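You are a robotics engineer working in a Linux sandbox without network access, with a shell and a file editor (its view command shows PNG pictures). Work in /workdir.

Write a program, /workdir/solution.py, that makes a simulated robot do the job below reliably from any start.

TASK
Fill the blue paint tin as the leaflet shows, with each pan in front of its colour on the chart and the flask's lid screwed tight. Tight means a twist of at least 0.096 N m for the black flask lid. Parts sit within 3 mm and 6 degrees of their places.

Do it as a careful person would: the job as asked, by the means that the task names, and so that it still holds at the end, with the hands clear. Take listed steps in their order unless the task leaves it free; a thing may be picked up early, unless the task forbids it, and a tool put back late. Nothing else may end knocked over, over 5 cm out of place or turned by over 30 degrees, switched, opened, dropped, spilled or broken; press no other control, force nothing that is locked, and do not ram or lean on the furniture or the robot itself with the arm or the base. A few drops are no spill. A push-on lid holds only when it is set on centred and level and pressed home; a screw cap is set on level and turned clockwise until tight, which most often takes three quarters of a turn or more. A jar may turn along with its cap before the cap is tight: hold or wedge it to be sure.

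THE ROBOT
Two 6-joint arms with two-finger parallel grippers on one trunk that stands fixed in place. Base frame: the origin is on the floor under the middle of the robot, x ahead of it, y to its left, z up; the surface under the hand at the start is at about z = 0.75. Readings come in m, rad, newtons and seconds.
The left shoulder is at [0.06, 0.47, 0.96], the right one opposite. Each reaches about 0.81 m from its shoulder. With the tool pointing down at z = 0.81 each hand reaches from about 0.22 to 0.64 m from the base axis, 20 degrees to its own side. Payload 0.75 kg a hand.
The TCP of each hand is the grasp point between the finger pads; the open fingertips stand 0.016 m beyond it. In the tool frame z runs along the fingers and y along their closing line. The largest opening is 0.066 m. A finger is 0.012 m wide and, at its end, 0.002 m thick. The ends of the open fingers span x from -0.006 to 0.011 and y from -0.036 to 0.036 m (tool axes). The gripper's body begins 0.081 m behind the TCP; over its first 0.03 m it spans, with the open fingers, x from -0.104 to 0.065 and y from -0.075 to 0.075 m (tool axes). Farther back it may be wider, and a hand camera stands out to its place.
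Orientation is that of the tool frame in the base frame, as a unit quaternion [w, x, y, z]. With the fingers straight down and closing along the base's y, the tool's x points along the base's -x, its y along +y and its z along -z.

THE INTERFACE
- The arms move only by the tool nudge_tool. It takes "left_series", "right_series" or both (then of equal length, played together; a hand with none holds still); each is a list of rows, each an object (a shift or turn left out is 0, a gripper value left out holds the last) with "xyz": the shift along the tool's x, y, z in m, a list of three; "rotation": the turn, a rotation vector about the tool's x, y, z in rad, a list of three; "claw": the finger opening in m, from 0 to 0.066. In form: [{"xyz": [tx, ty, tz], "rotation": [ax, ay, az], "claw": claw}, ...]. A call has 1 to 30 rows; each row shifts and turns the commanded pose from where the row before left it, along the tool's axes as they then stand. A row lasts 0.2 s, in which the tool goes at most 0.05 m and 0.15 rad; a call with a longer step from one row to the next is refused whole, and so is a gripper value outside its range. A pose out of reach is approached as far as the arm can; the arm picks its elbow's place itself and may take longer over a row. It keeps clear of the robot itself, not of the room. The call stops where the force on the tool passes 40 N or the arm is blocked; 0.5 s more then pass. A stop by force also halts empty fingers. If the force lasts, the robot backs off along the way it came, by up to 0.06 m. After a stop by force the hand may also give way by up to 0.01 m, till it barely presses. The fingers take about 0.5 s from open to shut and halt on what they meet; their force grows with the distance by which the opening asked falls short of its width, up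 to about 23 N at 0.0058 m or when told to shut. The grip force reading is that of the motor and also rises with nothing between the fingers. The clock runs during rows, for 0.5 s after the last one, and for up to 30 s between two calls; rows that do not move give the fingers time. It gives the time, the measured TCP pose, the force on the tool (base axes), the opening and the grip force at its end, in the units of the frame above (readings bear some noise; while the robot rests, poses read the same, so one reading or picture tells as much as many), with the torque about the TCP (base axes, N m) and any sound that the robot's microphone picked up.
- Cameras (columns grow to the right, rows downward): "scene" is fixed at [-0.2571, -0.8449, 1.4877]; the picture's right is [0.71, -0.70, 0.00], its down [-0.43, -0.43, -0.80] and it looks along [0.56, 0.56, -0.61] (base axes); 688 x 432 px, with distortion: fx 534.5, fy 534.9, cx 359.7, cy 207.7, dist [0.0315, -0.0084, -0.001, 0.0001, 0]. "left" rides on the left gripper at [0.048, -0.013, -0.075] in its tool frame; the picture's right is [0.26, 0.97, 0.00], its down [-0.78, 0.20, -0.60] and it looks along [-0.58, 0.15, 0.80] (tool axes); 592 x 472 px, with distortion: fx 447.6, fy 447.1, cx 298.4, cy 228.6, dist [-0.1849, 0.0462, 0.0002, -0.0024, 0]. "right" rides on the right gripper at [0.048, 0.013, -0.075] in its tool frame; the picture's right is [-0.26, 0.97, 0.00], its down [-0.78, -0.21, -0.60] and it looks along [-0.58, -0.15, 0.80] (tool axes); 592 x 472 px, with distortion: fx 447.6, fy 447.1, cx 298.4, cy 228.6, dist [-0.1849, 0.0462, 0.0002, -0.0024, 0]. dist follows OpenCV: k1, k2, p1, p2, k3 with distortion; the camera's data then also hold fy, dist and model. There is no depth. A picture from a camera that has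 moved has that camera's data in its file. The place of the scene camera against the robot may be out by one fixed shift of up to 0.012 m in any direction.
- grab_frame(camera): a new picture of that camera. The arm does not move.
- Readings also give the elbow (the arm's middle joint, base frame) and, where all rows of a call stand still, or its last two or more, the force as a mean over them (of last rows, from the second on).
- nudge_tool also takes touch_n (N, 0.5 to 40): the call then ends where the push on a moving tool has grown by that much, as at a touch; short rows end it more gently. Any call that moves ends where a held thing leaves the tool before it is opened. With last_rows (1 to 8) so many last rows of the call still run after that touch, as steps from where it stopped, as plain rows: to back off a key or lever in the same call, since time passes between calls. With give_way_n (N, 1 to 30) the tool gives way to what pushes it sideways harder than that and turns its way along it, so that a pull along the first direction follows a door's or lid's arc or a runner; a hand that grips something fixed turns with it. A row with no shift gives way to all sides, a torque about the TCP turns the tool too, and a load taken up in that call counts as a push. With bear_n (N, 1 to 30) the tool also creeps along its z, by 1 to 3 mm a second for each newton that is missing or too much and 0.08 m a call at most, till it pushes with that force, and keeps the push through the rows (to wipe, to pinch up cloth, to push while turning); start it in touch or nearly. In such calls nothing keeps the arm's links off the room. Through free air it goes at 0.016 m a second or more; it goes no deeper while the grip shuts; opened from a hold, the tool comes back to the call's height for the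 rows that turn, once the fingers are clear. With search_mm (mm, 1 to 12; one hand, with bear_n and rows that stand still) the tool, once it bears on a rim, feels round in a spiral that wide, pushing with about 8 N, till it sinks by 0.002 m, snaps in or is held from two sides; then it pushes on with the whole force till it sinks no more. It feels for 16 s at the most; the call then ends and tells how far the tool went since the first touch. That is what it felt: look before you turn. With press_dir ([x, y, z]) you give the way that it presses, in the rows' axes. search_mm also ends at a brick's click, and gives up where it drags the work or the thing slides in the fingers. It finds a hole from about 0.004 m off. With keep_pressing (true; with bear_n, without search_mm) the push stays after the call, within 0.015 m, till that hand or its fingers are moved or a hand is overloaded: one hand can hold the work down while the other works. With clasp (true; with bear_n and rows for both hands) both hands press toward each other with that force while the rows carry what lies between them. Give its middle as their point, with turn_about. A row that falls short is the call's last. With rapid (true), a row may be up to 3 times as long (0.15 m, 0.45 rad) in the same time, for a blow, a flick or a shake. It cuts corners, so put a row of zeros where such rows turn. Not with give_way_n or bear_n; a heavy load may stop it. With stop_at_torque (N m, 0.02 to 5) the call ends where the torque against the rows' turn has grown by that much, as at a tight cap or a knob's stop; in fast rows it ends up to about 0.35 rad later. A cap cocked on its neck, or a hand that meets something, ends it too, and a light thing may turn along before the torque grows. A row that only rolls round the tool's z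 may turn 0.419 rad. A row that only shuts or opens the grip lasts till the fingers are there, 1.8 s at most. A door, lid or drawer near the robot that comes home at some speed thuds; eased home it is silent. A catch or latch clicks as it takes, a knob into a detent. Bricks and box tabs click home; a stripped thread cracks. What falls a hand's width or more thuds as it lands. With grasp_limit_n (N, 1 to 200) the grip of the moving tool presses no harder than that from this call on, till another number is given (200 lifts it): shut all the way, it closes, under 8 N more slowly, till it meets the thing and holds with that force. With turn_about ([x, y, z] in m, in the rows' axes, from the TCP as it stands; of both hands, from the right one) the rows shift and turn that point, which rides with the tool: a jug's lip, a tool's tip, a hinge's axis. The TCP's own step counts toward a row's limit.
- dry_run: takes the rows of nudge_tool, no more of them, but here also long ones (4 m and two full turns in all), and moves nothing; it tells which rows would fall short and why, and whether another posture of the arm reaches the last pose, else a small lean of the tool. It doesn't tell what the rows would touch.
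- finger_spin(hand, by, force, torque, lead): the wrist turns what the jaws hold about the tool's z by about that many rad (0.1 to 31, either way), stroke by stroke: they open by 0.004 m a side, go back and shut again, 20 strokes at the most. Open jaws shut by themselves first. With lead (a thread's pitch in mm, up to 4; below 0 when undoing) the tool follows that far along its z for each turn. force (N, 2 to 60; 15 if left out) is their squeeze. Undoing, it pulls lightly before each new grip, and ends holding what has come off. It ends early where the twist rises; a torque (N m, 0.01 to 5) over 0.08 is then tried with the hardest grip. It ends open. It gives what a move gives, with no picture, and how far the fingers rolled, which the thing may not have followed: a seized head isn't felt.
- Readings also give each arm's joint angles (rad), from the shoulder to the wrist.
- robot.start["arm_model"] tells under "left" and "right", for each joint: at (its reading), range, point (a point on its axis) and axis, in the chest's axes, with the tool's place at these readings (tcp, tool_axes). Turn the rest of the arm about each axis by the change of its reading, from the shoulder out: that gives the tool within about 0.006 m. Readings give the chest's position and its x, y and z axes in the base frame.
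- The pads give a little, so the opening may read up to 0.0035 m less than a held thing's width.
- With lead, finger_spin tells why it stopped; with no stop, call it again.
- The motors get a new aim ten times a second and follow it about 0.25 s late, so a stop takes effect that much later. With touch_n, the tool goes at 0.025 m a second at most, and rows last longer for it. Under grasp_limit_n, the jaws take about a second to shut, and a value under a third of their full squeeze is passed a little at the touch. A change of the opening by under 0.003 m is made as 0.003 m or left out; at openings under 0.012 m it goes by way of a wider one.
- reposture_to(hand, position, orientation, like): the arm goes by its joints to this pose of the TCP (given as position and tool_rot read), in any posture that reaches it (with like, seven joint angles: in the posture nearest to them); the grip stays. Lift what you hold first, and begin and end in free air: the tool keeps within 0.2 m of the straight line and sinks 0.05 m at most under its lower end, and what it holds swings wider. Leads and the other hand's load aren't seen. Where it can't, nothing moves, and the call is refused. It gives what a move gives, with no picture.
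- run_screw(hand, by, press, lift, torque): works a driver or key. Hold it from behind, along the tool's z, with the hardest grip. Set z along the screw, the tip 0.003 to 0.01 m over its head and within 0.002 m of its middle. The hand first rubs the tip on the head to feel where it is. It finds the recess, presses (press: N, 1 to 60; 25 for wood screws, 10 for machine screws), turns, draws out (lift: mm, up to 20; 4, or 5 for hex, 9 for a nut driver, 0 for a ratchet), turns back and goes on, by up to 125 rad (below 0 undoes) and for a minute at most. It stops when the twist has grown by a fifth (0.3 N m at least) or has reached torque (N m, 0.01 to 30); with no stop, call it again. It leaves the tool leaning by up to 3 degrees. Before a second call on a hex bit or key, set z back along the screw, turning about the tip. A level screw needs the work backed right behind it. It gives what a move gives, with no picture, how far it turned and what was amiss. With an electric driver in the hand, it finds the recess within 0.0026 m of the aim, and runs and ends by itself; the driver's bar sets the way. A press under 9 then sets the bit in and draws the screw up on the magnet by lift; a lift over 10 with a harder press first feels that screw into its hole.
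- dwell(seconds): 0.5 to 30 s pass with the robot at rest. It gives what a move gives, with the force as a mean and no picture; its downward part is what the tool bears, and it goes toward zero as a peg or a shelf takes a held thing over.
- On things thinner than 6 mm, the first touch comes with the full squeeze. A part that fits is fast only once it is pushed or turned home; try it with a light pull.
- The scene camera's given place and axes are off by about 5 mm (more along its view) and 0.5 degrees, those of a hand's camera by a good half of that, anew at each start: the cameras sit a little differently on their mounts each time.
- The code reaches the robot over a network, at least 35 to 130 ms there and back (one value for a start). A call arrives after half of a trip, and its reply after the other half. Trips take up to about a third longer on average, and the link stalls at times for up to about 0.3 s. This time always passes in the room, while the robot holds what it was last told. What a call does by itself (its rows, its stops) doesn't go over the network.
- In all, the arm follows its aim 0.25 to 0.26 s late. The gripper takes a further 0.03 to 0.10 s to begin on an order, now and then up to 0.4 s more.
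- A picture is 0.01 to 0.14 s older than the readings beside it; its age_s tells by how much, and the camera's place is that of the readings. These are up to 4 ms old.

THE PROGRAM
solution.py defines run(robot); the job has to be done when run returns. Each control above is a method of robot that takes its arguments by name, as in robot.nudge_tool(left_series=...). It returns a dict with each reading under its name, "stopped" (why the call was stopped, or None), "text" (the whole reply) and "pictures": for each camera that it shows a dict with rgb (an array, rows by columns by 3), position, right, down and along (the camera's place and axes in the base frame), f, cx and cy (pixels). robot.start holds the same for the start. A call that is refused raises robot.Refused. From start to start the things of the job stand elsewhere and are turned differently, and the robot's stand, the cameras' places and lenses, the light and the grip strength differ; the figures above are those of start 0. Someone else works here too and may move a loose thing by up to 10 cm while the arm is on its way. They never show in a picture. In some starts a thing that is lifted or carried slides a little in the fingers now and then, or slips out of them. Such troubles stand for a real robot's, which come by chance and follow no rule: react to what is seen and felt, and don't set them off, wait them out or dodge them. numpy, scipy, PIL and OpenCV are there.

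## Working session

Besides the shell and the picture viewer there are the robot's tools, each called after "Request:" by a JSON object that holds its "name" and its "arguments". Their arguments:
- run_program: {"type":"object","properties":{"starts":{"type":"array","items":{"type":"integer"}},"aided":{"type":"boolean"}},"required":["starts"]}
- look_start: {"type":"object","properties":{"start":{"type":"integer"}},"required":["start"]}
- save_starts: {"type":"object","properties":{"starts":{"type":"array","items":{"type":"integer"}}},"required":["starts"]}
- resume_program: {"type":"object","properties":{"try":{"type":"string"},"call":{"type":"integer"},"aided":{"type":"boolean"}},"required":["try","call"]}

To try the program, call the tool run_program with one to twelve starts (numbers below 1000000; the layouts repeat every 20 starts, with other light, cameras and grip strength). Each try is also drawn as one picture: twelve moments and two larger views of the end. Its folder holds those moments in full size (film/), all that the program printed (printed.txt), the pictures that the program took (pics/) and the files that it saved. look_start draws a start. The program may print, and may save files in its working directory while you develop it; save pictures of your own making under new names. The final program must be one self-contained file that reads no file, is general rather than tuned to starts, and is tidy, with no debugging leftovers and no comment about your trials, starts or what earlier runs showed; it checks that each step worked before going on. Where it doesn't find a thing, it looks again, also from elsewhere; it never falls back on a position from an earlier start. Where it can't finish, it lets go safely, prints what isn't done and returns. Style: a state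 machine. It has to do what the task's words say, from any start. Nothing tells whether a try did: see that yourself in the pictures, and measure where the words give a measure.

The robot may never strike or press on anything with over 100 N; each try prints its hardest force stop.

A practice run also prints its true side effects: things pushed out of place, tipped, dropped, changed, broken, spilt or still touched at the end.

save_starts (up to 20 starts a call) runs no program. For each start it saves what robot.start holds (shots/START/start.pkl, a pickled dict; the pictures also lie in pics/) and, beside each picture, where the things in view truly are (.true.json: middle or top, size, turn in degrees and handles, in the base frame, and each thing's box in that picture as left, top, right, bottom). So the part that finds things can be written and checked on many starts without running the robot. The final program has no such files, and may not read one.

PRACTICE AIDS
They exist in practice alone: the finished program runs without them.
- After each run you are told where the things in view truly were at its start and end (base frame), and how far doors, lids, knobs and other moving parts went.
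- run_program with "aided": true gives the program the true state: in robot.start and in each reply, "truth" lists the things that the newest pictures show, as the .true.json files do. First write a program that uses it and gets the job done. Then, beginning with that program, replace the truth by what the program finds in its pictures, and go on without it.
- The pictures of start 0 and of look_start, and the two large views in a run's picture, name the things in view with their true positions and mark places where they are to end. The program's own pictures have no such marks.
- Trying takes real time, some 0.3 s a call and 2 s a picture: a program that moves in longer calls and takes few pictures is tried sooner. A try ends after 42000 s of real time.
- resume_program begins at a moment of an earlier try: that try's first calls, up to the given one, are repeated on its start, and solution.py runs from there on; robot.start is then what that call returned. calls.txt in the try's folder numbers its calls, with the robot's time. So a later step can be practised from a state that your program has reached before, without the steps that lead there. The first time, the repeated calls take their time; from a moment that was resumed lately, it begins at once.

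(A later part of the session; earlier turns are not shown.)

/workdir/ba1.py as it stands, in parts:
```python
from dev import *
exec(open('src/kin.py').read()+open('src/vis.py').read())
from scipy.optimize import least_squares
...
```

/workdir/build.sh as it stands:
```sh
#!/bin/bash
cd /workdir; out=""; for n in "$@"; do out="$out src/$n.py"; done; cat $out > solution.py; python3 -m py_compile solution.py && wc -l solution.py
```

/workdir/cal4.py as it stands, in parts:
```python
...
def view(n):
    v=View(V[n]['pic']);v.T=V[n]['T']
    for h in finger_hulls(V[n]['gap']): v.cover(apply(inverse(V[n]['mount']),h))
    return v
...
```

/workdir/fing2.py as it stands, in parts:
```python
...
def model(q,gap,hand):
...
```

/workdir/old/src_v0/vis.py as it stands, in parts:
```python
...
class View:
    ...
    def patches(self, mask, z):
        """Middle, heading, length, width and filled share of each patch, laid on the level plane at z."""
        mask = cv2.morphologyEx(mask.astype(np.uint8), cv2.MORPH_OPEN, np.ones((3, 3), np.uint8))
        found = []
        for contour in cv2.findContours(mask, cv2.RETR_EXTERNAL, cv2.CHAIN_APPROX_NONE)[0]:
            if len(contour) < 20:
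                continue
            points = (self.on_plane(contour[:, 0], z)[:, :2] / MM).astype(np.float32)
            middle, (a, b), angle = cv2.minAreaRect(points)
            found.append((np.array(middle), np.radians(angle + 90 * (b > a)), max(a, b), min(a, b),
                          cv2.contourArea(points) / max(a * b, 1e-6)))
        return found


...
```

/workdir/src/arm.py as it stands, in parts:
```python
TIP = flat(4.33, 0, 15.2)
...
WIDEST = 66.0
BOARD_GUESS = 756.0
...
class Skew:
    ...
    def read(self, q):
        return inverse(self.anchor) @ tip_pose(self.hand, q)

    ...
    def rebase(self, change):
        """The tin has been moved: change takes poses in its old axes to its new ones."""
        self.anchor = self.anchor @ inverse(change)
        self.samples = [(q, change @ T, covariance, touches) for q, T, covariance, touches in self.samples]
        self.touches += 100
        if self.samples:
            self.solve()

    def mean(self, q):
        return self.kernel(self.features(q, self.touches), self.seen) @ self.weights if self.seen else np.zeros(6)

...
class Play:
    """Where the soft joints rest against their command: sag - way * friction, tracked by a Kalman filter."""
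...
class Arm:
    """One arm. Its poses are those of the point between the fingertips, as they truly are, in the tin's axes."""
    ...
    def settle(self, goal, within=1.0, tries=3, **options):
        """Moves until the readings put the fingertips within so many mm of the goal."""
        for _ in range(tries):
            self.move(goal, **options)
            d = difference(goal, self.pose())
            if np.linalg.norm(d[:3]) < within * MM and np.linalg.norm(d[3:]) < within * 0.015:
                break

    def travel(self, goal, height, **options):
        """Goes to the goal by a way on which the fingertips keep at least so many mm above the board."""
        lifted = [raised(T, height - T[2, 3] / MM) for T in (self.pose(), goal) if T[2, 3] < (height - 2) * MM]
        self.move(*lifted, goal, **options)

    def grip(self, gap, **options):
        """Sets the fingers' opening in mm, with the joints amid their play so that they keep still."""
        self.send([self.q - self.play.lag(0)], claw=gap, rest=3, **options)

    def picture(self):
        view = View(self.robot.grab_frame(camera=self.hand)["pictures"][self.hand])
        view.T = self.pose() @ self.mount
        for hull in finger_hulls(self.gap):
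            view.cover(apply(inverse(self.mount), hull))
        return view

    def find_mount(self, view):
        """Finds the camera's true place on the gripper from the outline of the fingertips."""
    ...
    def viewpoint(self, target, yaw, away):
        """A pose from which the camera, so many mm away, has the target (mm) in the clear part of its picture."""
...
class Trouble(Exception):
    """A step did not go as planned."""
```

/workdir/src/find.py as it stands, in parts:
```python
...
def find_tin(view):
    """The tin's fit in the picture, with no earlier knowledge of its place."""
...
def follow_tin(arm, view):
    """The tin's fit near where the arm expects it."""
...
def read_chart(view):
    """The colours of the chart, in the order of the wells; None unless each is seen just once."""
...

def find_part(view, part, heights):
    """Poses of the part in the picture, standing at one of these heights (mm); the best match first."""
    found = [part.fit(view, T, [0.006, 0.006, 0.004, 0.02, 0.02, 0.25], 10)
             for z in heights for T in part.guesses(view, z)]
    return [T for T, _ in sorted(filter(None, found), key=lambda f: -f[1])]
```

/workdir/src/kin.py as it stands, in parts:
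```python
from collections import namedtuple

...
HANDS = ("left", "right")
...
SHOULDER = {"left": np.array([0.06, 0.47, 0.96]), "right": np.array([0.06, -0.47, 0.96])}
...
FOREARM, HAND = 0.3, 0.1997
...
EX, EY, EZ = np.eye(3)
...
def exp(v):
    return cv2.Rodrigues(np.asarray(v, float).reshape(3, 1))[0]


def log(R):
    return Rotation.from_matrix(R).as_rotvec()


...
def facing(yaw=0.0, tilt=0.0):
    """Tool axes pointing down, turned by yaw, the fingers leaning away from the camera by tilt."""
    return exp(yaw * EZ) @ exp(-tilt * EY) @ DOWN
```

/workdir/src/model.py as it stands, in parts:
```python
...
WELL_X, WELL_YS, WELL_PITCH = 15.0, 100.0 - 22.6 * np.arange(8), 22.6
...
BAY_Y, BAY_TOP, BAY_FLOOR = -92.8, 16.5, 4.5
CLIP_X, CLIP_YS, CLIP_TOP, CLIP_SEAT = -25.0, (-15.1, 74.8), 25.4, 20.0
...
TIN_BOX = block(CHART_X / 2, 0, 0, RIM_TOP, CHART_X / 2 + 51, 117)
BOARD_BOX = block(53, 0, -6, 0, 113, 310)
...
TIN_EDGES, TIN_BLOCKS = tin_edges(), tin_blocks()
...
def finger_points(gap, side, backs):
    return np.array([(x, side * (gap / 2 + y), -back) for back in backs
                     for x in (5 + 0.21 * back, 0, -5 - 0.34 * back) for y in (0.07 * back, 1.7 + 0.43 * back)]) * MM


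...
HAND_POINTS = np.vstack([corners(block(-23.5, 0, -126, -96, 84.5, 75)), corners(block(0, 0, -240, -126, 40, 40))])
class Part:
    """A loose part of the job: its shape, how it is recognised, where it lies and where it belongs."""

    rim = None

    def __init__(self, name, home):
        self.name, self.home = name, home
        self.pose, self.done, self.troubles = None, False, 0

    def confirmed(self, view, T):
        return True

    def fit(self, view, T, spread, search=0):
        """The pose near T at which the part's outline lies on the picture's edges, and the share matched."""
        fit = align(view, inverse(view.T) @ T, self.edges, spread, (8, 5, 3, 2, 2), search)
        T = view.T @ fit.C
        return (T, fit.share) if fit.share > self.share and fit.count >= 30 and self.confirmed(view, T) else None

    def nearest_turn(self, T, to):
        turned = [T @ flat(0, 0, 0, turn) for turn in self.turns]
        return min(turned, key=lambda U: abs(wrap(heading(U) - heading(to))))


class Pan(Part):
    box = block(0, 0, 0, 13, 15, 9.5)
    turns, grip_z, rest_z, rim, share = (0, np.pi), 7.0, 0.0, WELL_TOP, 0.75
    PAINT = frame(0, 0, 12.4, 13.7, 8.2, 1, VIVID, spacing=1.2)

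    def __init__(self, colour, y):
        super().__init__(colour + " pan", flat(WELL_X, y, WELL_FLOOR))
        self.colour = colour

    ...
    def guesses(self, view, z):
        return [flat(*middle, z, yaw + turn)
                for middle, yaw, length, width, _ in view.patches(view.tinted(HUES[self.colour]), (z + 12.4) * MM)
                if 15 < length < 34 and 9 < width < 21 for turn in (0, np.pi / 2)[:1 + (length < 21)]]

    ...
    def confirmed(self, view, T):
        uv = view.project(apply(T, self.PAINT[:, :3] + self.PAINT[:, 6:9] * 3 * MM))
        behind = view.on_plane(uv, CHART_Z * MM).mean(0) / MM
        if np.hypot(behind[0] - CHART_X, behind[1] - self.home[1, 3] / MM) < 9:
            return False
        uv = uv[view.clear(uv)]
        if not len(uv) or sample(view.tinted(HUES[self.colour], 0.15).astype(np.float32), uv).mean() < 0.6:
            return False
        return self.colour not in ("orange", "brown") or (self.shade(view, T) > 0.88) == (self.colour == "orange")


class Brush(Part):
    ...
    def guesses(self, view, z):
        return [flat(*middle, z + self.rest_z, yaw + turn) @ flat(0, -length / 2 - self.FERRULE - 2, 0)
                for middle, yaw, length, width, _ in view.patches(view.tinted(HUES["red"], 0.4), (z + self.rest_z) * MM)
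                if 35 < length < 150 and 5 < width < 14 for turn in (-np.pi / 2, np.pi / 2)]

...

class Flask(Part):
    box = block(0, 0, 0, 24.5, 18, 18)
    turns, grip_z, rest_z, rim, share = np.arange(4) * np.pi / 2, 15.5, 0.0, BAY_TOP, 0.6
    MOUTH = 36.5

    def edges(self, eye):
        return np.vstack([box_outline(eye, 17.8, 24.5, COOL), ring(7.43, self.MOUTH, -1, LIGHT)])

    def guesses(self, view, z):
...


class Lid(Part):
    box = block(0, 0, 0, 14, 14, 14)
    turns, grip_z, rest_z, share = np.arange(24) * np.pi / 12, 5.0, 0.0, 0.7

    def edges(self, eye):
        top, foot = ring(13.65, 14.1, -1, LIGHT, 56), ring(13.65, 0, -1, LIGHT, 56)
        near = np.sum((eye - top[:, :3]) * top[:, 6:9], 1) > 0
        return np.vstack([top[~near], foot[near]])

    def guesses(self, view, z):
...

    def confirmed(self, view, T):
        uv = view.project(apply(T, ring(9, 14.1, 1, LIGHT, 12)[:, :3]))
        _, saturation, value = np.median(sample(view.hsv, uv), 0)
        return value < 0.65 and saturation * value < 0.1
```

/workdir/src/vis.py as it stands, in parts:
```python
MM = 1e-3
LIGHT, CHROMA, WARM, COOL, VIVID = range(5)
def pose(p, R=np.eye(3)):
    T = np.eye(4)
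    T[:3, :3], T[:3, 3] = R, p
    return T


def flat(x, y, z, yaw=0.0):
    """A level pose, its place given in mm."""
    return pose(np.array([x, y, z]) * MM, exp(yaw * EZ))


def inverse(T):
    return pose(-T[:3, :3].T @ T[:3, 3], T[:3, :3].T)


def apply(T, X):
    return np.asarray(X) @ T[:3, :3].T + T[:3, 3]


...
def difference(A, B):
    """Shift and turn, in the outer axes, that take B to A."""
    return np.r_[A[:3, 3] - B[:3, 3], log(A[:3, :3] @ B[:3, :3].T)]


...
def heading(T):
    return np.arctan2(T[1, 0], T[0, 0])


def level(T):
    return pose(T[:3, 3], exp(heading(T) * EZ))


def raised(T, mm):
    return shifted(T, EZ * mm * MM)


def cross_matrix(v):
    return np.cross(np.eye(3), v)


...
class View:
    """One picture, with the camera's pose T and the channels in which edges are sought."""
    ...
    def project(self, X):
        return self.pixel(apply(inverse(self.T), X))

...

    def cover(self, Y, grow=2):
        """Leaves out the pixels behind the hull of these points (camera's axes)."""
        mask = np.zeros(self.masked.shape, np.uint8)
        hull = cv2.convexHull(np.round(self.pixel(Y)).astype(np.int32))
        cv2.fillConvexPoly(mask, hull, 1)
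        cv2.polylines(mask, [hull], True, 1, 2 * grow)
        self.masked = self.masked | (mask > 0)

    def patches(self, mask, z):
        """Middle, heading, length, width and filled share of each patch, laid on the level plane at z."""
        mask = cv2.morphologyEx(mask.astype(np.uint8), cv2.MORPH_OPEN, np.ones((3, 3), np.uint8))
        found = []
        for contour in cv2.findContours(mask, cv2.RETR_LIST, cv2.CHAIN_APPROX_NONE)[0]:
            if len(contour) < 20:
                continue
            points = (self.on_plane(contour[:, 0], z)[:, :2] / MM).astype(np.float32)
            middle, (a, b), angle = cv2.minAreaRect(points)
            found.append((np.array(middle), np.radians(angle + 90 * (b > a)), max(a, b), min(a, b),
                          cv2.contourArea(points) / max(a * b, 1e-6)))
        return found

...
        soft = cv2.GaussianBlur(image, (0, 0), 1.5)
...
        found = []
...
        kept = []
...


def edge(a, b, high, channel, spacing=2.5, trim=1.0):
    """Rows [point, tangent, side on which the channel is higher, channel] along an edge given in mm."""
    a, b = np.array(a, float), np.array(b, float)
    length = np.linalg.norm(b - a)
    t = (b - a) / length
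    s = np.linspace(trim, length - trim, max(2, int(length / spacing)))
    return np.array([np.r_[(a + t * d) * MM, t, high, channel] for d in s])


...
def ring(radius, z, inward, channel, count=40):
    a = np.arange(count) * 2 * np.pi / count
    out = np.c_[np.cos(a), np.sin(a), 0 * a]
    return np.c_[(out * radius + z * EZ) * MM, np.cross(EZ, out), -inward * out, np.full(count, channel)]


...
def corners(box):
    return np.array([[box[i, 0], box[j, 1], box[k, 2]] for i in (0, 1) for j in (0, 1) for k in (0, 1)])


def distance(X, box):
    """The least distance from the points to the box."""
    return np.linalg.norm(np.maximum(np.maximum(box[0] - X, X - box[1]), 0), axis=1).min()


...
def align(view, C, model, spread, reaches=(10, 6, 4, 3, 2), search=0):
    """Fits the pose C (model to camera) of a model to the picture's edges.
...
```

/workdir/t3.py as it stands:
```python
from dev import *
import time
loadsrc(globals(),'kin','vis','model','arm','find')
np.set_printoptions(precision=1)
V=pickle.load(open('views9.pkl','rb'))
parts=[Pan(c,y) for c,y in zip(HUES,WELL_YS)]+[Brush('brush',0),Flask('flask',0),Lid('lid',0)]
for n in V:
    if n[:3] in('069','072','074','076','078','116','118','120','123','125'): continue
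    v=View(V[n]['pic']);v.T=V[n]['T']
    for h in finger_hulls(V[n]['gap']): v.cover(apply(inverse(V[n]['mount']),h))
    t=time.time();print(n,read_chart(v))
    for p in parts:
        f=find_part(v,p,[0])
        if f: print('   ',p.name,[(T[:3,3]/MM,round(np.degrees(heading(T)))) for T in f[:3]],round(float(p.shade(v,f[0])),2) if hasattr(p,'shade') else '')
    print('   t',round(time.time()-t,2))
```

View /workdir/v/a.png

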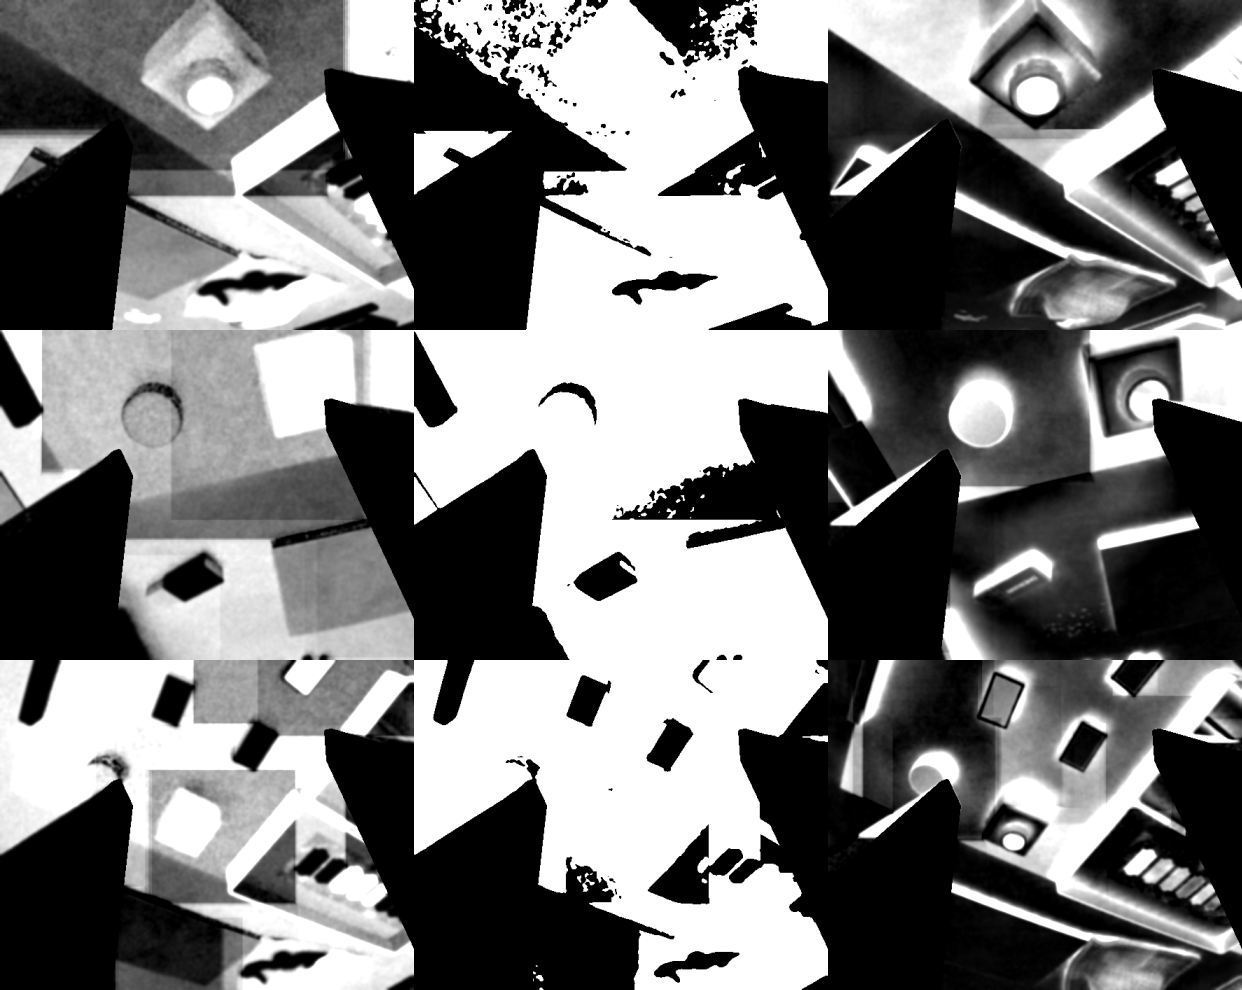

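```bash
cd /workdir && python3 - <<'E'
s=open('src/vis.py').read()
a=s.index('    def standing_out');b=s.index('    def cover(self')
s=s[:a]+s[b:]
s=s.replace('''

def edge(a, b''','''
    def spots(self, image, levels, z, lengths, widths):
        """Middle and heading of the compact patches of this size that stand out at any of the levels."""
        soft = cv2.GaussianBlur(image, (0, 0), 1.5)
        plain = (self.hsv[..., 1] < 0.45) & ~self.masked
        found = []
        for least in levels:
            found += [(-fill, tuple(middle), yaw) for middle, yaw, length, width, fill
                      in self.patches((soft > least) & plain, z)
                      if lengths[0] < length < lengths[1] and widths[0] < width < widths[1] and fill > 0.55]
        kept = []
        for _, middle, yaw in sorted(found):
            if all(np.linalg.norm(np.subtract(middle, other)) > 5 for other, _ in kept):
                kept.append((middle, yaw))
        return kept[:10]


def edge(a, b''')
s=s.replace("cv2.RETR_EXTERNAL","cv2.RETR_LIST")
open('src/vis.py','w').write(s)
s=open('src/model.py').read()
a=s.index('        mask = (view.standing_out');b=s.index('class Lid')
s=s[:a]+'''        spots = view.spots(view.channels[COOL], np.arange(0.06, 0.46, 0.04), (z + 16) * MM, (30, 75), (22, 55))
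        return [flat(*middle, z, yaw + turn) for middle, yaw in spots for turn in (0, -0.5, 0.5)]


'''+s[b:]
a=s.index('        darker = view.standing_out');b=s.index('    def confirmed(self, view, T):\n        uv = view.project(apply(T, ring(9')
s=s[:a]+'''        spots = view.spots(-view.hsv[..., 2], -np.arange(0.16, 0.7, 0.05), (z + 8) * MM, (22, 50), (18, 40))
        return [flat(*middle, z) for middle, _ in spots]

'''+s[b:]
s=s.replace("> 0.8) == (self.colour","> 0.88) == (self.colour")
open('src/model.py','w').write(s)
E
python3 t3.py | grep -v " pan"
```

```text
067_left None
   t 0.6
081_left None
    brush [(array([114.7, 207.8,  15.1]), 0)] 
   t 0.43
083_left None
    brush [(array([115. , 207. ,  13.5]), 0)] 
   t 0.35
085_left None
   t 0.33
088_left None
   t 0.32
090_left None
   t 0.45
092_left ['yellow', 'orange', 'red', 'purple', 'blue', 'teal', 'green', 'brown']
    brush [(array([113.7, 208.3,  16. ]), 1)] 
   t 0.9
096_right ['yellow', 'orange', 'red', 'purple', 'blue', 'teal', 'green', 'brown']
    flask [(array([ 114.5, -175.7,    1.5]), 90)] 
   t 0.71
098_right ['yellow', 'orange', 'red', 'purple', 'blue', 'teal', 'green', 'brown']
    flask [(array([ 114.8, -175.1,    0.2]), 90)] 
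   t 0.44
100_right None
    flask [(array([ 115.2, -174.2,   -0.6]), 90)] 
   t 0.37
102_right None
    lid [(array([ 114.8, -244.7,   -0.6]), 0), (array([ 114.9, -244.7,   -0.7]), 0)] 
   t 0.36
105_right None
    flask [(array([ 114.6, -174. ,    0. ]), 180)] 
    lid [(array([ 114.1, -243.9,   -0.5]), 0)] 
   t 0.16
107_right None
   t 0.5
109_right None
    flask [(array([ 115.9, -175.1,   -0.2]), 180), (array([ 116.2, -174.8,   -0.6]), 0)] 
   t 0.72
112_right None
   t 0.32
114_right None
    brush [(array([118.3, 213.8,  11.3]), -1)] 
   t 0.78
```

```bash
cd /workdir && python3 - <<'E'
s=open('src/model.py').read()
s=s.replace('''    rim = None

    def __init__(self, name, home):
        self.name, self.home = name, home
        self.pose, self.done, self.troubles = None, False, 0
''','''    def __init__(self, name, home):
        self.name, self.home = name, home
        self.pose, self.hint, self.done, self.troubles = None, None, False, 0

    def hull(self):
        return corners(self.box)

    def hold(self, yaw, tilt):
        """The fingertips' pose on the part."""
        return pose(EZ * (self.grip_z + 3 * np.sin(tilt)) * MM, facing(yaw, tilt))

    def width(self, hold):
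        return np.abs(hold[:3, 1]) @ (self.box[1] - self.box[0]) / MM
''')
s=s.replace('''    def fit(self, view, T, spread, search=0):
        """The pose near T at which the part's outline lies on the picture's edges, and the share matched."""
        fit = align(view, inverse(view.T) @ T, self.edges, spread, (8, 5, 3, 2, 2), search)
        T = view.T @ fit.C
        return (T, fit.share) if fit.share > self.share and fit.count >= 30 and self.confirmed(view, T) else None
''','''    def fit(self, view, T, spread, search):
        """The pose near T at which the part's outline lies on the picture's edges, and the share matched."""
        fit = align(view, inverse(view.T) @ T, self.edges, spread, (8, 5, 3, 2, 2), search)
        return (view.T @ fit.C, fit.share) if fit.share > self.share and fit.count >= 25 else (None, 0.0)
''')
s=s.replace('''    MOUTH = 36.5
''','''    MOUTH = 36.5

    def hull(self):
        return np.vstack([corners(self.box), ring(10, self.MOUTH, 1, LIGHT, 8)[:, :3]])
''')
s=s.replace('''class Pan(Part):''','''class Block(Part):
    """A part with square sides that goes into a close-fitting recess, one corner first."""

    def leaning(self, side, offset, depth):
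        """Its pose with the low corner so many mm inside the recess's corner and below its rim."""
        corner = self.box[1] * [-1, side, 0]
        about_y, about_x = 2.3 * MM / (2 * self.box[1, :2] - 2 * MM)
        place = corner + np.array([offset, -side * offset, self.rim - depth]) * MM - EZ * self.home[2, 3]
        return self.home @ pose(place, exp(-about_y * EY) @ exp(-side * about_x * EX)) @ pose(-corner)


class Pan(Block):''').replace("class Flask(Part)","class Flask(Block)")
open('src/model.py','w').write(s)
s=open('src/find.py').read()
a=s.index('def find_part')
s=s[:a]+'''def find_part(view, part, heights):
    """The part's pose in the picture, if it stands at about one of these heights (mm) and not too far off."""
    found = [part.fit(view, T, [0.006, 0.006, 0.004, 0.02, 0.02, 0.25], 10) for z in heights
             for T in part.guesses(view, z) if np.linalg.norm(T[:3, 3] - view.T[:3, 3]) < 0.36]
    found = [(share, T) for T, share in found if T is not None and part.confirmed(view, T)]
    return max(found, key=lambda f: f[0])[1] if found else None
'''
open('src/find.py','w').write(s)
E
cat > src/plan.py <<'E'


Plan = namedtuple("Plan", "cost arm turn hold goal final")
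NO_PLAN = Plan(np.inf, None, None, None, None, False)
TILTS = np.radians([0, 5, 10, 15, 20, 25])
OPENING = 12.0
STROKE = np.radians(60)


def cheapest(options, default):
    return min(options, key=lambda option: option[0], default=default)


class Planner:
    """Chooses the hand and the hold for a part, and a spot to hand it over where one hand cannot do it all."""

    def __init__(self, arms, parts, board):
        self.arms, self.parts, self.board = arms, parts, board

    def room(self, points, part):
        """The least distance in mm from the points to the tin and to the other parts."""
        gaps = [distance(points, box) for box in TIN_BLOCKS]
        gaps += [distance(apply(inverse(other.pose), points), other.box)
                 for other in self.parts if other is not part and other.pose is not None]
        return min(gaps) / MM

    def cost(self, arm, part, place, hold):
        """Cost of having the open fingers about the part at this place. The hand stays over the board."""
        T = place @ hold
        strain = arm.strain(T)
        if np.isinf(strain):
            return strain
        fingers = [finger_points(part.width(hold) + extra, s, range(0, 36, 6)) for s in (-1, 1) for extra in (0, OPENING)]
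        room = self.room(apply(T, np.vstack(fingers)), part)
        beyond = np.abs(apply(inverse(self.board) @ T, HAND_POINTS)[:, 1]).max() - BOARD_BOX[1, 1]
        return strain + max(beyond / 0.015, 0) ** 2 + max(4 - room, 0) ** 2 + 40 * (room < 0.5)

    def pick(self, arm, part, place, hold):
        return cheapest([(self.cost(arm, part, place @ flat(0, 0, 0, turn), hold), turn) for turn in part.turns], None)

    def finish(self, arm, part, hold):
        """The cost of bringing the part home, and its pose there."""
        if isinstance(part, Lid):
            starts = [part.home @ flat(0, 0, 0, turn) for turn in part.turns]
            strains = np.array([arm.strain(T @ hold) for T in starts])
            strains += np.roll(strains, int(round(STROKE / part.turns[1])))
            return strains.min(), starts[strains.argmin()]
        places = [part.home] if isinstance(part, Brush) else [part.leaning(arm.side, 0, 0)]
        places += [part.home] * isinstance(part, Flask)
        return max(arm.strain(T @ hold) for T in places), part.home

    def direct(self, part, place):
        best = NO_PLAN
        for arm in self.arms:
            for yaw in (-arm.side * np.pi / 2, arm.side * np.pi / 2):
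                for tilt in TILTS:
                    cost, hold = (tilt / 0.2) ** 2 + 5 * (yaw * arm.side > 0), part.hold(yaw, tilt)
                    if cost < best.cost:
                        ending, goal = self.finish(arm, part, hold)
                        if cost + ending < best.cost:
                            taking, turn = self.pick(arm, part, place, hold)
                            best = cheapest([best, Plan(cost + ending + taking, arm, turn, hold, goal, True)], None)
        return best

    def spots(self, part):
        """Free places on the board for the part, those best within reach of both arms first."""
        shoulders = [apply(inverse(arm.skew.anchor), SHOULDER[arm.hand]) for arm in self.arms]
        grid = np.array([(x, y, z) for x in np.linspace(*part.box[:, 0], 4) for y in np.linspace(*part.box[:, 1], 9)
                         for z in part.box[:, 2]])
        spots = [self.board @ flat(x, side * y, part.rest_z, yaw) for x in range(-38, 150, 15)
                 for y in range(137, 280, 15) for side in (-1, 1) for yaw in (0, np.pi / 2)]
        for T in sorted(spots, key=lambda T: max(np.linalg.norm(T[:3, 3] - s) for s in shoulders)):
            if self.room(apply(T, grid), part) > 7 and distance(apply(T, grid), TIN_BOX) > 7 * MM:
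                yield T

    def shift(self, part, spots):
        """The cheapest way to move the part to one of the spots, each given with the cost of going on from it."""
        best = NO_PLAN
        for arm in self.arms:
            for yaw in (-arm.side * np.pi / 2, 0)[:1 + isinstance(part, Pan)]:
                for tilt in TILTS:
                    hold = part.hold(yaw, tilt)
                    taking, turn = self.pick(arm, part, part.pose, hold)
                    for onward, spot in spots:
                        cost = (tilt / 0.2) ** 2 + taking + onward
                        if cost < best.cost:
                            laying, lay = self.pick(arm, part, spot, hold)
                            plan = Plan(cost + laying, arm, turn, hold, spot @ flat(0, 0, 0, lay), False)
                            best = cheapest([best, plan], None)
        return best

    def plan(self, part):
        best = self.direct(part, part.pose)
        if best.cost > 12:
            spots = [(self.direct(part, T).cost + 8, T) for T in islice(self.spots(part), 12)]
            best = cheapest([best, self.shift(part, spots)], None)
        if np.isinf(best.cost):
            raise Trouble(f"no hand reaches the {part.name}")
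        return best
E
sed -i 's/^from collections import namedtuple/from collections import namedtuple\nfrom itertools import islice/' src/kin.py
cat > src/job.py <<'E'


PARK = {"left": (0.28, 0.42, 1.08), "right": (0.24, -0.38, 1.08)}
SAFE, CARRY = 60.0, 44.0
ENTRY_OFFSET, ENTRY_DEPTH = 1.5, 1.8


def swung(T, point, by):
    """The hand's pose turned about its wrist so that the point moves sideways by so much."""
    wrist = apply(T, -TIP[:3, 3] - HAND * EZ)
    lever = point - wrist
    by = by - EZ * (by @ lever) / lever[2]
    return pose(wrist, exp(np.cross(lever, by) / (lever @ lever))) @ pose(-wrist) @ T


class Job:
    """The state machine: each state does one step, checks it and returns the next state."""

    def __init__(self, robot):
        self.robot = robot
        self.arms = [Arm(robot, hand) for hand in HANDS]
        self.parts, self.board = [], np.eye(4)
        self.arm, self.part, self.plan, self.held = self.arms[0], None, None, None

    def run(self):
        state = self.prepare
        while state:
            try:
                state = state()
            except (Trouble, self.robot.Refused) as trouble:
                print("Trouble:", trouble)
                state = self.recover if self.part and state != self.finish else None

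    # Moving between the work and the waiting places

    def waiting_pose(self, arm, y=None):
        x, park_y, z = PARK[arm.hand]
        return inverse(arm.skew.anchor) @ pose([x, park_y if y is None else y, z], facing())

    def gate(self, arm):
        return self.waiting_pose(arm, arm.skew.anchor[1, 3] + arm.side * 0.18)

    def park(self, arm):
        if not arm.parked:
            here = arm.pose()
            arm.move(raised(here, max(SAFE - here[2, 3] / MM, 0)), self.gate(arm), self.waiting_pose(arm), pace=35)
            arm.parked = True

    def engage(self, arm):
        for other in self.arms:
            if other is not arm:
                self.park(other)
        if arm.parked:
            arm.move(self.gate(arm), pace=35)
        arm.parked, self.arm = False, arm

    # Looking

    def look(self):
        """Takes a picture and corrects the arm's pose by the tin in it; view.anchored tells whether it could."""
        arm, view = self.arm, self.arm.picture()
        bare = view.masked
        for part in self.parts:
            if part.done or (part is self.part and self.held is not None):
                T = part.pose if part.done else arm.pose() @ self.held
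                view.cover(apply(inverse(view.T) @ T, part.hull()), 3)
        fit = follow_tin(arm, view) if arm.skew.samples else None
        if fit is None:
            fit = find_tin(view)
            if fit is not None:
                self.place_tin(level(view.T @ fit.C))
        if fit is not None:
            T = inverse(fit.C) @ inverse(arm.mount)
            B = np.eye(6)
            B[:3, 3:] = -cross_matrix(T[:3, 3])
            arm.skew.learn(arm.q, T, B @ fit.covariance @ B.T * 2)
        view.T, view.masked, view.anchored = arm.pose() @ arm.mount, bare, fit is not None
        return view

    def place_tin(self, found):
        """Takes note of the tin's being found afresh at this pose in the axes used so far."""
        if not self.arm.skew.samples:
            anchor = self.arm.skew.anchor @ found
            for arm in self.arms:
                if not arm.skew.samples:
                    arm.skew.anchor = anchor
        elif np.linalg.norm(found[:2, 3]) > 0.015 or abs(heading(found)) > 0.1:
            change = inverse(flat(*found[:2, 3] / MM, 0, heading(found)))
            self.board = change @ self.board
            for arm in self.arms:
                arm.skew.rebase(change)
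            for part in self.parts:
                if part.pose is not None and not part.done:
                    part.pose = change @ part.pose

    def look_at(self, arm, target, yaw, away):
        T = arm.viewpoint(target, yaw, away)
        if T is None:
            return None
        self.engage(arm)
        arm.travel(T, SAFE, claw=WIDEST)
        return self.look()

    def note_parts(self, view, heights=(0,)):
        """Notes where the picture shows the parts that are still loose; returns those that it shows."""
        seen = []
        for part in self.parts:
            T = None if part.done else find_part(view, part, heights if part is self.part else (0,))
            if T is not None and distance(apply(inverse(self.board), T[None, :3, 3]), BOARD_BOX) < 0.1:
                part.pose = level(T if part.pose is None else part.nearest_turn(T, part.pose))
                seen.append(part)
        return seen

    def see_held(self):
        """Looks at the part in the fingers; returns its pose."""
        arm, part = self.arm, self.part
        if arm.gap < part.width(self.plan.hold) - 4:
            raise Trouble(f"the {part.name} has left the fingers")
        view = self.look()
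        B = block_diag(self.held[:3, :3].T, self.held[:3, :3].T)
        spread = B @ np.diag([0.003, 0.001, 0.003, 0.03, 0.12, 0.03]) ** 2 @ B.T
        T, _ = part.fit(view, arm.pose() @ self.held, spread, 16)
        if T is not None:
            self.held = inverse(arm.pose()) @ T
        return arm.pose() @ self.held

    def touch(self):
        for arm in self.arms:
            arm.skew.touches += 1

    # States

    def prepare(self):
        """Calibrates the hand cameras and clears the space over the table."""
        for arm in reversed(self.arms):
            here = arm.pose()
            known = arm.find_mount(View(self.robot.start["pictures"][arm.hand]))
            arm.move(raised(here, max(PARK[arm.hand][2] * 1000 - BOARD_GUESS - 30 - here[2, 3] / MM, 0)),
                     self.waiting_pose(arm), claw=WIDEST)
            arm.parked = True
            for y in (0.3, 0.2, 0.1):
                if not known:
                    arm.move(self.waiting_pose(arm, arm.side * y))
                    known = arm.find_mount(arm.picture())
                    arm.move(self.waiting_pose(arm))
        return self.locate_tin

    def locate_tin(self):
        """Finds the tin and reads from its chart which pan belongs in which well."""
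        arm, colours = self.arms[0], None
        for x, y, yaw in ((450, 60, 0), (380, 0, -0.4), (520, 140, 0), (380, 180, 0.3), (480, -40, -0.6), (300, 80, 0)):
            if not arm.skew.samples:
                self.look_at(arm, (x, y, 0), yaw, 380)
        for yaw, y in ((-0.7, 20), (-1.3, 0), (0, 0), (-0.4, -40), (-1.0, 50)):
            if arm.skew.samples and colours is None:
                view = self.look_at(arm, (70, y, 0), yaw, 260)
                colours = read_chart(view) if view and view.anchored else None
        if colours is None:
            print("Not done: the paint tin and its chart were not found.")
            return self.finish
        self.parts = [Pan(colour, y) for colour, y in zip(colours, WELL_YS)]
        self.parts += [Brush("brush", flat(CLIP_X, np.mean(CLIP_YS), CLIP_SEAT + 4.5)),
                       Flask("flask", flat(0, BAY_Y, BAY_FLOOR)), Lid("flask lid", flat(0, BAY_Y, BAY_FLOOR + 25))]
        return self.survey

    def survey(self):
        """Each hand looks over its end of the board."""
        for arm in self.arms:
            for target, yaw, away in (((50, 0, 0), -arm.side * 0.8, 270), ((50, arm.side * 190, 0), -arm.side * 0.3, 260)):
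                view = self.look_at(arm, target, yaw, away) if target[1] or not arm.skew.samples else None
                if view:
                    self.note_parts(view)
        return self.choose

    def choose(self):
        """Takes the next part in the leaflet's order and plans its way."""
        self.part = next((part for part in self.parts if not part.done), None)
        if self.part is None or self.part.troubles > 8:
            return self.finish
        if self.part.pose is None:
            return self.search
        self.plan = Planner(self.arms, self.parts, self.board).plan(self.part)
        self.part.pose = self.part.pose @ flat(0, 0, 0, self.plan.turn)
        return self.pick

    def search(self):
        """Looks for the part where it was last, then all over the board."""
        part = self.part
        places = [(x, y) for y in (190, -190, 0, 260, -250, 90, -90) for x in (0, 110)]
        if part.hint is not None:
            places = sorted(places + [tuple(part.hint)], key=lambda place: np.linalg.norm(place - part.hint))
        for turn in (0.3, 0.9):
            for x, y in places:
                for arm in sorted(self.arms, key=lambda arm: -arm.side * y):
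                    view = self.look_at(arm, (x, y, 0), -arm.side * turn * (y > -220), 220)
                    if view:
                        break
                if view and part in self.note_parts(view, (0, 10, 20)):
                    return self.choose
        print(f"The {part.name} was not found.")
        return self.finish

    def pick(self):
        """Closes in on the part, looking at it on the way, and takes it."""
        arm, part, hold = self.plan.arm, self.part, self.plan.hold
        width = part.width(hold)
        self.engage(arm)
        arm.travel(raised(part.pose @ hold, 42), SAFE - 15, claw=max(width + OPENING, 42))
        for height in (part.box[1, 2] / MM - part.grip_z + 5, 0):
            planned, view = part.pose, self.look()
            T, _ = part.fit(view, planned, [0.004, 0.004, 0.002, 0.02, 0.02, 0.1], 20)
            if height:
                self.note_parts(view)
            if T is None or not part.confirmed(view, T):
                part.hint, part.pose = planned[:2, 3] / MM, None
                self.note_parts(view)
                raise Trouble(f"the {part.name} is not where it was")
            part.pose = level(T)
            if np.linalg.norm(difference(T, planned)[:2]) > 0.012:
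                return self.choose
            arm.settle(raised(part.pose @ hold, height), 1.2 if height == 0 else 3, pace=10,
                       claw=None if height else width + OPENING)
        arm.grip(0)
        if abs(arm.gap + 1 - width) > 3:
            raise Trouble(f"the fingers missed the {part.name}")
        self.held = inverse(arm.pose()) @ part.pose
        self.held[1, 3] = 0
        return self.carry

    def carry(self):
        """Brings the part over its goal."""
        arm, part, plan = self.arm, self.part, self.plan
        goal = part.leaning(arm.side, ENTRY_OFFSET, 0) if plan.final and isinstance(part, Block) else plan.goal
        under = -part.box[0, 2] / MM
        over = (part.home[2, 3] / MM + 20 if isinstance(part, Lid) and plan.final else 38 + under) - goal[2, 3] / MM
        arm.travel(raised(goal, over) @ inverse(self.held), CARRY + under + part.grip_z)
        self.see_held()
        if not plan.final:
            return self.set_down
        return self.insert if isinstance(part, Block) else self.lay_in if isinstance(part, Brush) else self.cap

    def set_down(self):
        """Leaves the part on the board for the next hold."""
        arm, goal = self.arm, self.plan.goal
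        arm.move(raised(goal, 5) @ inverse(self.held), pace=10)
        self.see_held()
        arm.move(raised(goal, -0.3) @ inverse(self.held), pace=3, forces=[np.zeros(3)])
        return self.release

    def insert(self):
        """Dips one corner into the recess, slides it against the two walls and lowers the part along them."""
        arm, part = self.arm, self.part
        toward = np.array([-1, arm.side, 0])
        for _ in range(4):
            arm.settle(part.leaning(arm.side, ENTRY_OFFSET, -3) @ inverse(self.held), 1.2, pace=8)
            self.see_held()
            dipped = part.leaning(arm.side, ENTRY_OFFSET, ENTRY_DEPTH)
            corner, dipped = apply(dipped, part.box[1] * toward), dipped @ inverse(self.held)
            slid = swung(dipped, corner, toward * (ENTRY_OFFSET + 1.5) * MM)
            sink = (corner[2] - apply(slid @ self.held, part.box[1] * toward)[2]) / MM
            arm.move(dipped, slid, raised(slid, sink + ENTRY_DEPTH - 6), pace=1.5,
                     forces=np.outer([0, 0.4, 0.4], toward))
            self.touch()
            T = self.see_held()
            if T[2, 3] / MM < part.rim - 1.2 and np.linalg.norm(difference(T, part.home)[:2]) < 2 * MM:
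                return self.lower if isinstance(part, Flask) else self.release
        raise Trouble(f"the {part.name} does not go in")

    def lower(self):
        """Straightens the flask in the bay and lowers it to the floor."""
        arm, part = self.arm, self.part
        arm.move(raised(part.home, 5) @ inverse(self.held), part.home @ inverse(self.held), pace=2, forces=np.zeros((2, 3)))
        return self.release

    def lay_in(self):
        """Lays the brush into both clips."""
        arm, part = self.arm, self.part
        arm.settle(raised(part.home, 8) @ inverse(self.held), 0.9, pace=8)
        self.see_held()
        arm.move(raised(part.home, -0.5) @ inverse(self.held), pace=2, forces=[np.zeros(3)])
        self.touch()
        self.see_held()
        return self.release

    def cap(self):
        return None

    def release(self):
        """Lets go, draws back and looks where the part has come to lie."""
        arm, part = self.arm, self.part
        part.pose, self.held = level(arm.pose() @ self.held), None
        arm.grip(part.width(self.plan.hold) + OPENING - 2)
        arm.move(raised(arm.pose(), 22))
        if isinstance(part, Brush):
            arm.grip(50)
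        T, _ = part.fit(self.look(), part.pose, [0.003, 0.003, 0.003, 0.1, 0.1, 0.1], 16)
        if T is None:
            raise Trouble(f"the {part.name} is not where it was put")
        part.pose = level(T)
        if self.plan.final:
            off = difference(T, part.home)
            if np.abs(off[:3]).max() > 2 * MM or np.linalg.norm(off[3:]) > 0.07:
                raise Trouble(f"the {part.name} does not sit in its place")
            part.done = True
        return self.choose

    def recover(self):
        """Frees the hand after a step that went wrong, and starts on the part anew."""
        arm, part = self.arm, self.part
        part.troubles += 1
        if part.troubles > 12:
            return self.finish
        if self.held is not None:
            if arm.gap > part.width(self.plan.hold) - 4:
                return self.carry
            part.hint, part.pose, self.held = arm.pose()[:2, 3] / MM, None, None
        elif arm.gap < 38:
            arm.grip(arm.gap + OPENING)
        return self.choose

    def finish(self):
        """Takes the hands clear and tells what is left undone."""
        for arm in self.arms:
            self.park(arm)
        for part in self.parts:
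            if not part.done:
                print(f"Not done: the {part.name}.")
        return None


def run(robot):
    Job(robot).run()
E
cat > src/devlog.py <<'E'


import pickle, time
np.set_printoptions(precision=1,suppress=True,linewidth=200)
LOG=[];NCALL=[0]
def fmt(T): return None if T is None else np.r_[T[:3,3]/MM,np.degrees(log(T[:3,:3]))]
_take=Arm.take
_send=Arm.send
def send(self,aims,**k):
    q0=self.q.copy()
    try: _send(self,aims,**k)
    finally:
        LOG.append(dict(h=self.hand,q0=q0,q=self.q.copy(),aims=np.array(aims),r={a:b for a,b in self.reply.items() if a!='pictures'},k=k,play=self.play.state.copy(),pose=self.pose()))
        t=self.reply['text']
        if self.reply['stopped'] or 'hear' in t or 'sound' in t or 'thud' in t or 'click' in t or 'crack' in t: print('   TEXT',[l for l in t.split('\n') if not l.startswith(('left_','right_','chest'))])
Arm.send=send
_learn=Play.learn
def learn(self,lag,way,travel,J):
    LOG[-1]['learn']=(lag,way,travel,J);_learn(self,lag,way,travel,J)
Play.learn=learn
_move=Arm.move
def move(self,*goals,**k):
    _move(self,*goals,**k);LOG[-1]['goal']=goals[-1];LOG[-1]['forces']=k.get('forces')
    if k.get('pace',25)<=10: print('     move',k.get('pace'),difference(self.pose(),goals[-1])*1000,'q3 %.2f'%self.q[2])
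Arm.move=move
_look=Job.look
def look(self):
    T0=self.arm.pose();v=_look(self);NCALL[0]+=1
    print('   look',NCALL[0],self.arm.hand,v.anchored,difference(self.arm.pose(),T0)*1000,'t',self.arm.reply['t'])
    LOG.append(dict(h=self.arm.hand,q=self.arm.q.copy(),T=v.T,mount=self.arm.mount,gap=self.arm.gap,held=self.held,part=self.part and self.part.name,anchor=self.arm.skew.anchor,anchored=v.anchored))
    return v
Job.look=look
_fit=Part.fit
def fit(self,view,T,spread,search):
    r=_fit(self,view,T,spread,search)
    if search!=10: print('     fit',self.name,round(r[1],2),fmt(r[0]))
    return r
Part.fit=fit
_note=Job.note_parts
def note(self,view,heights=(0,)):
    s=_note(self,view,heights);print('     seen',[(p.name,(p.pose[:3,3]/MM).round().astype(int).tolist()) for p in s]);return s
Job.note_parts=note
def traced(name):
    f=getattr(Job,name)
    def g(self):
        if name not in('choose',): print(name.upper(),self.part and self.part.name)
        r=f(self)
        if name=='choose' and r==self.pick:
            p=self.plan;print('PLAN',self.part.name,p.arm.hand,'cost %.1f'%p.cost,'tilt %.0f'%np.degrees(np.arccos(-p.hold[2,2])),'final' if p.final else fmt(p.goal))
        if name=='pick' and self.held is not None: print('     gap',self.arm.gap,'held',fmt(self.plan.hold@self.held))
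        if name=='locate_tin': print('     anchor',fmt(self.arms[0].skew.anchor))
        return r
    setattr(Job,name,g)
for n in 'prepare locate_tin survey choose search pick carry set_down insert lower lay_in cap release recover finish screw inspect'.split():
    if hasattr(Job,n): traced(n)
def run(robot):
    job=Job(robot)
    try: job.run()
    finally:
        pickle.dump(LOG,open('log.pkl','wb'))
        state=dict(parts=[(type(p).__name__,p.__dict__) for p in job.parts],arms=[dict(skew=a.skew.__dict__,play=a.play.__dict__,command=a.command,mount=a.mount,parked=a.parked) for a in job.arms],held=job.held,plan=job.plan and job.plan._replace(arm=job.plan.arm.hand)._asdict())
        pickle.dump(state,open('state.pkl','wb'))
E
./build.sh kin vis model arm find plan job devlog
```

```text
1414 solution.py
```

Request:
{"name": "run_program", "arguments": {"starts": [2]}}

```text
start 2: the program ran to its end; ended at 683 s after 480 calls; force stops 0; side effects: none; picture: runs/012_start2/film.png
truly, at the start (base frame, m): yellow paint pan middle [0.383, -0.175, 0.762], turned -85.0 degrees; orange paint pan middle [0.443, 0.215, 0.762], turned -97.0 degrees; red paint pan middle [0.443, -0.115, 0.762], turned -87.0 degrees; purple paint pan middle [0.383, 0.275, 0.762], turned -90.0 degrees; blue paint pan middle [0.383, -0.115, 0.762], turned -94.0 degrees; teal paint pan middle [0.443, 0.275, 0.762], turned -82.0 degrees; green paint pan middle [0.368, 0.197, 0.762], turned 58.0 degrees; brown paint pan middle [0.443, -0.175, 0.762], turned -84.0 degrees; red travel brush middle [0.517, 0.258, 0.77], turned -32.0 degrees; square water flask middle [0.517, -0.125, 0.774], turned -90.0 degrees; black flask lid middle [0.517, -0.195, 0.763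], turned -90.0 degrees; blue paint tin middle [0.402, 0.05, 0.769], turned -90.0 degrees; paint parts board middle [0.455, 0.05, 0.761], turned -90.0 degrees; paint tin lid middle [0.506, 0.05, 0.762], turned to 180.0 degrees (shut 0.0, open 180.0); paint rag middle [0.683, 0.122, 0.759], its own corners [[0.762, 0.178, 0.754], [0.776, 0.094, 0.753], [0.624, 0.027, 0.753], [0.599, 0.191, 0.754]], 80% lying open
truly, at the end (base frame, m): yellow paint pan middle [0.405, 0.15, 0.779], turned -89.0 degrees; orange paint pan middle [0.405, 0.127, 0.779], turned 91.0 degrees; red paint pan middle [0.406, 0.105, 0.779], turned -89.0 degrees; purple paint pan middle [0.406, 0.082, 0.779], turned -89.0 degrees; blue paint pan middle [0.406, 0.059, 0.779], turned -89.0 degrees; teal paint pan middle [0.406, 0.037, 0.779], turned -89.0 degrees; green paint pan middle [0.407, 0.014, 0.779], turned -89.0 degrees; brown paint pan middle [0.407, -0.008, 0.779], turned -89.0 degrees; red travel brush middle [0.366, 0.08, 0.78], turned -167.0 degrees; square water flask middle [0.517, -0.125, 0.774], turned -90.0 degrees; black flask lid middle [0.517, -0.195, 0.763], turned -90.0 degrees; paint tin leaflet middle [0.473, -0.512, 0.883], turned -93.0 degrees
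truly, parts that move: paint tin lid turns from 0 (shut) to 180 (open) degrees: 180 at the start, 180 to 180 on the way, 180 at the end
PLAN brush left cost 0.0 tilt 0 final
PICK brush
   look 156 left True [-0.1 -0.1 -0.2 -0.   0.2  0.4] t 641.3
     fit brush 1.0 [-24.5  29.2  24.3   0.7  -0.    0. ]
     seen [('brush', [-24, 28, 23])]
     move 10 [ 0.3  0.6 -0.9  2.  -0.7 -1.7] q3 1.34
   look 157 left True [ 0.   0.1 -0.2  0.4 -0.1  0.2] t 643.3
     fit brush 1.0 [-24.7  28.9  25.3   0.9  -0.    0.1]
     move 10 [-0.5 -0.1 -0.   1.3  2.  -3.2] q3 1.34
     gap 7.8 held [ 0.  -0.1 -0.1 -0.2 -0.2  0.2]
CARRY brush
   look 158 left True [ 0.   0.   0.1 -0.1  0.   0.4] t 648.5
     fit brush 1.0 [-26.2  30.6  40.8   1.7   0.1  -0. ]
LAY_IN brush
     move 8 [ 1.4 -0.9  1.1 -4.5 -5.7 -0.2] q3 1.36
     move 8 [-0.6  1.9 -1.4  7.2  3.6 -0.2] q3 1.36
     move 8 [ 1.  -1.8  1.9 -4.6 -2.5  0.1] q3 1.35
   look 159 left True [ 0.1 -0.   0.   0.  -0.1  0.2] t 652.7
     fit brush 1.0 [-23.9  28.1  34.2  -0.6  -0.1  -0.1]
     move 2 [-0.3 -1.7  2.7 -8.5 -5.4  0.6] q3 1.36
   look 160 left True [ 0.2  0.1 -0.   0.   0.1 -0.3] t 655.2
     fit brush 1.0 [-25.1  28.2  26.9  -0.4  -0.3  -0.1]
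RELEASE brush
   look 161 left True [-0.  -0.1 -0.  -0.2  0.1  1.1] t 659.5
     fit brush 1.0 [-24.7  27.   24.5   3.3  -0.1   0.4]
Trouble: the brush does not sit in its place
RECOVER brush
PLAN brush left cost 0.0 tilt 0 final
PICK brush
   look 162 left True [-0.   0.1  0.   0.3  0.1 -0.3] t 661.4
     fit brush 1.0 [-24.7  29.1  24.4   0.6   0.    0. ]
     seen [('brush', [-25, 28, 24])]
     move 10 [ 1.9 -0.6  1.7 -7.8 -5.2  1.4] q3 1.34
   look 163 left True [ 0.   0.   0.1 -0.3 -0.3  0.1] t 663.5
     fit brush 1.0 [-24.8  28.8  24.5   0.8  -0.    0.1]
     move 10 [ 0.8  0.1  0.5 -1.5 -1.9  3.6] q3 1.34
     gap 7.8 held [ 0.  -0.4 -0.1 -0.1 -0.1 -0.2]
CARRY brush
   look 164 left True [-0.1  0.1 -0.   0.1  0.4  0.3] t 668.6
     fit brush 1.0 [-26.2  31.   42.7   1.4   0.1   0.1]
LAY_IN brush
     move 8 [ 0.2  0.1 -0.4  2.1 -2.6 -1. ] q3 1.36
   look 165 left True [-0.1 -0.   0.  -0.  -0.1  0.2] t 670.3
     fit brush 1.0 [-25.   29.9  32.3  -0.   -0.2  -0.1]
     move 2 [ 0.3 -0.2  2.3 -0.9 -1.2  0. ] q3 1.36
   look 166 left True [-0.2 -0.3  0.  -0.1 -0.1  0. ] t 672.6
     fit brush 1.0 [-25.   29.3  26.4  -0.   -0.1   0.1]
RELEASE brush
   look 167 left True [-0.   0.2  0.   0.1 -0.1  0.4] t 677.0
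     fit brush 1.0 [-24.7  27.8  24.2   3.   -0.2   0.5]
Trouble: the brush does not sit in its place
RECOVER brush
FINISH brush
Not done: the brush.
Not done: the flask.
Not done: the flask lid.
```

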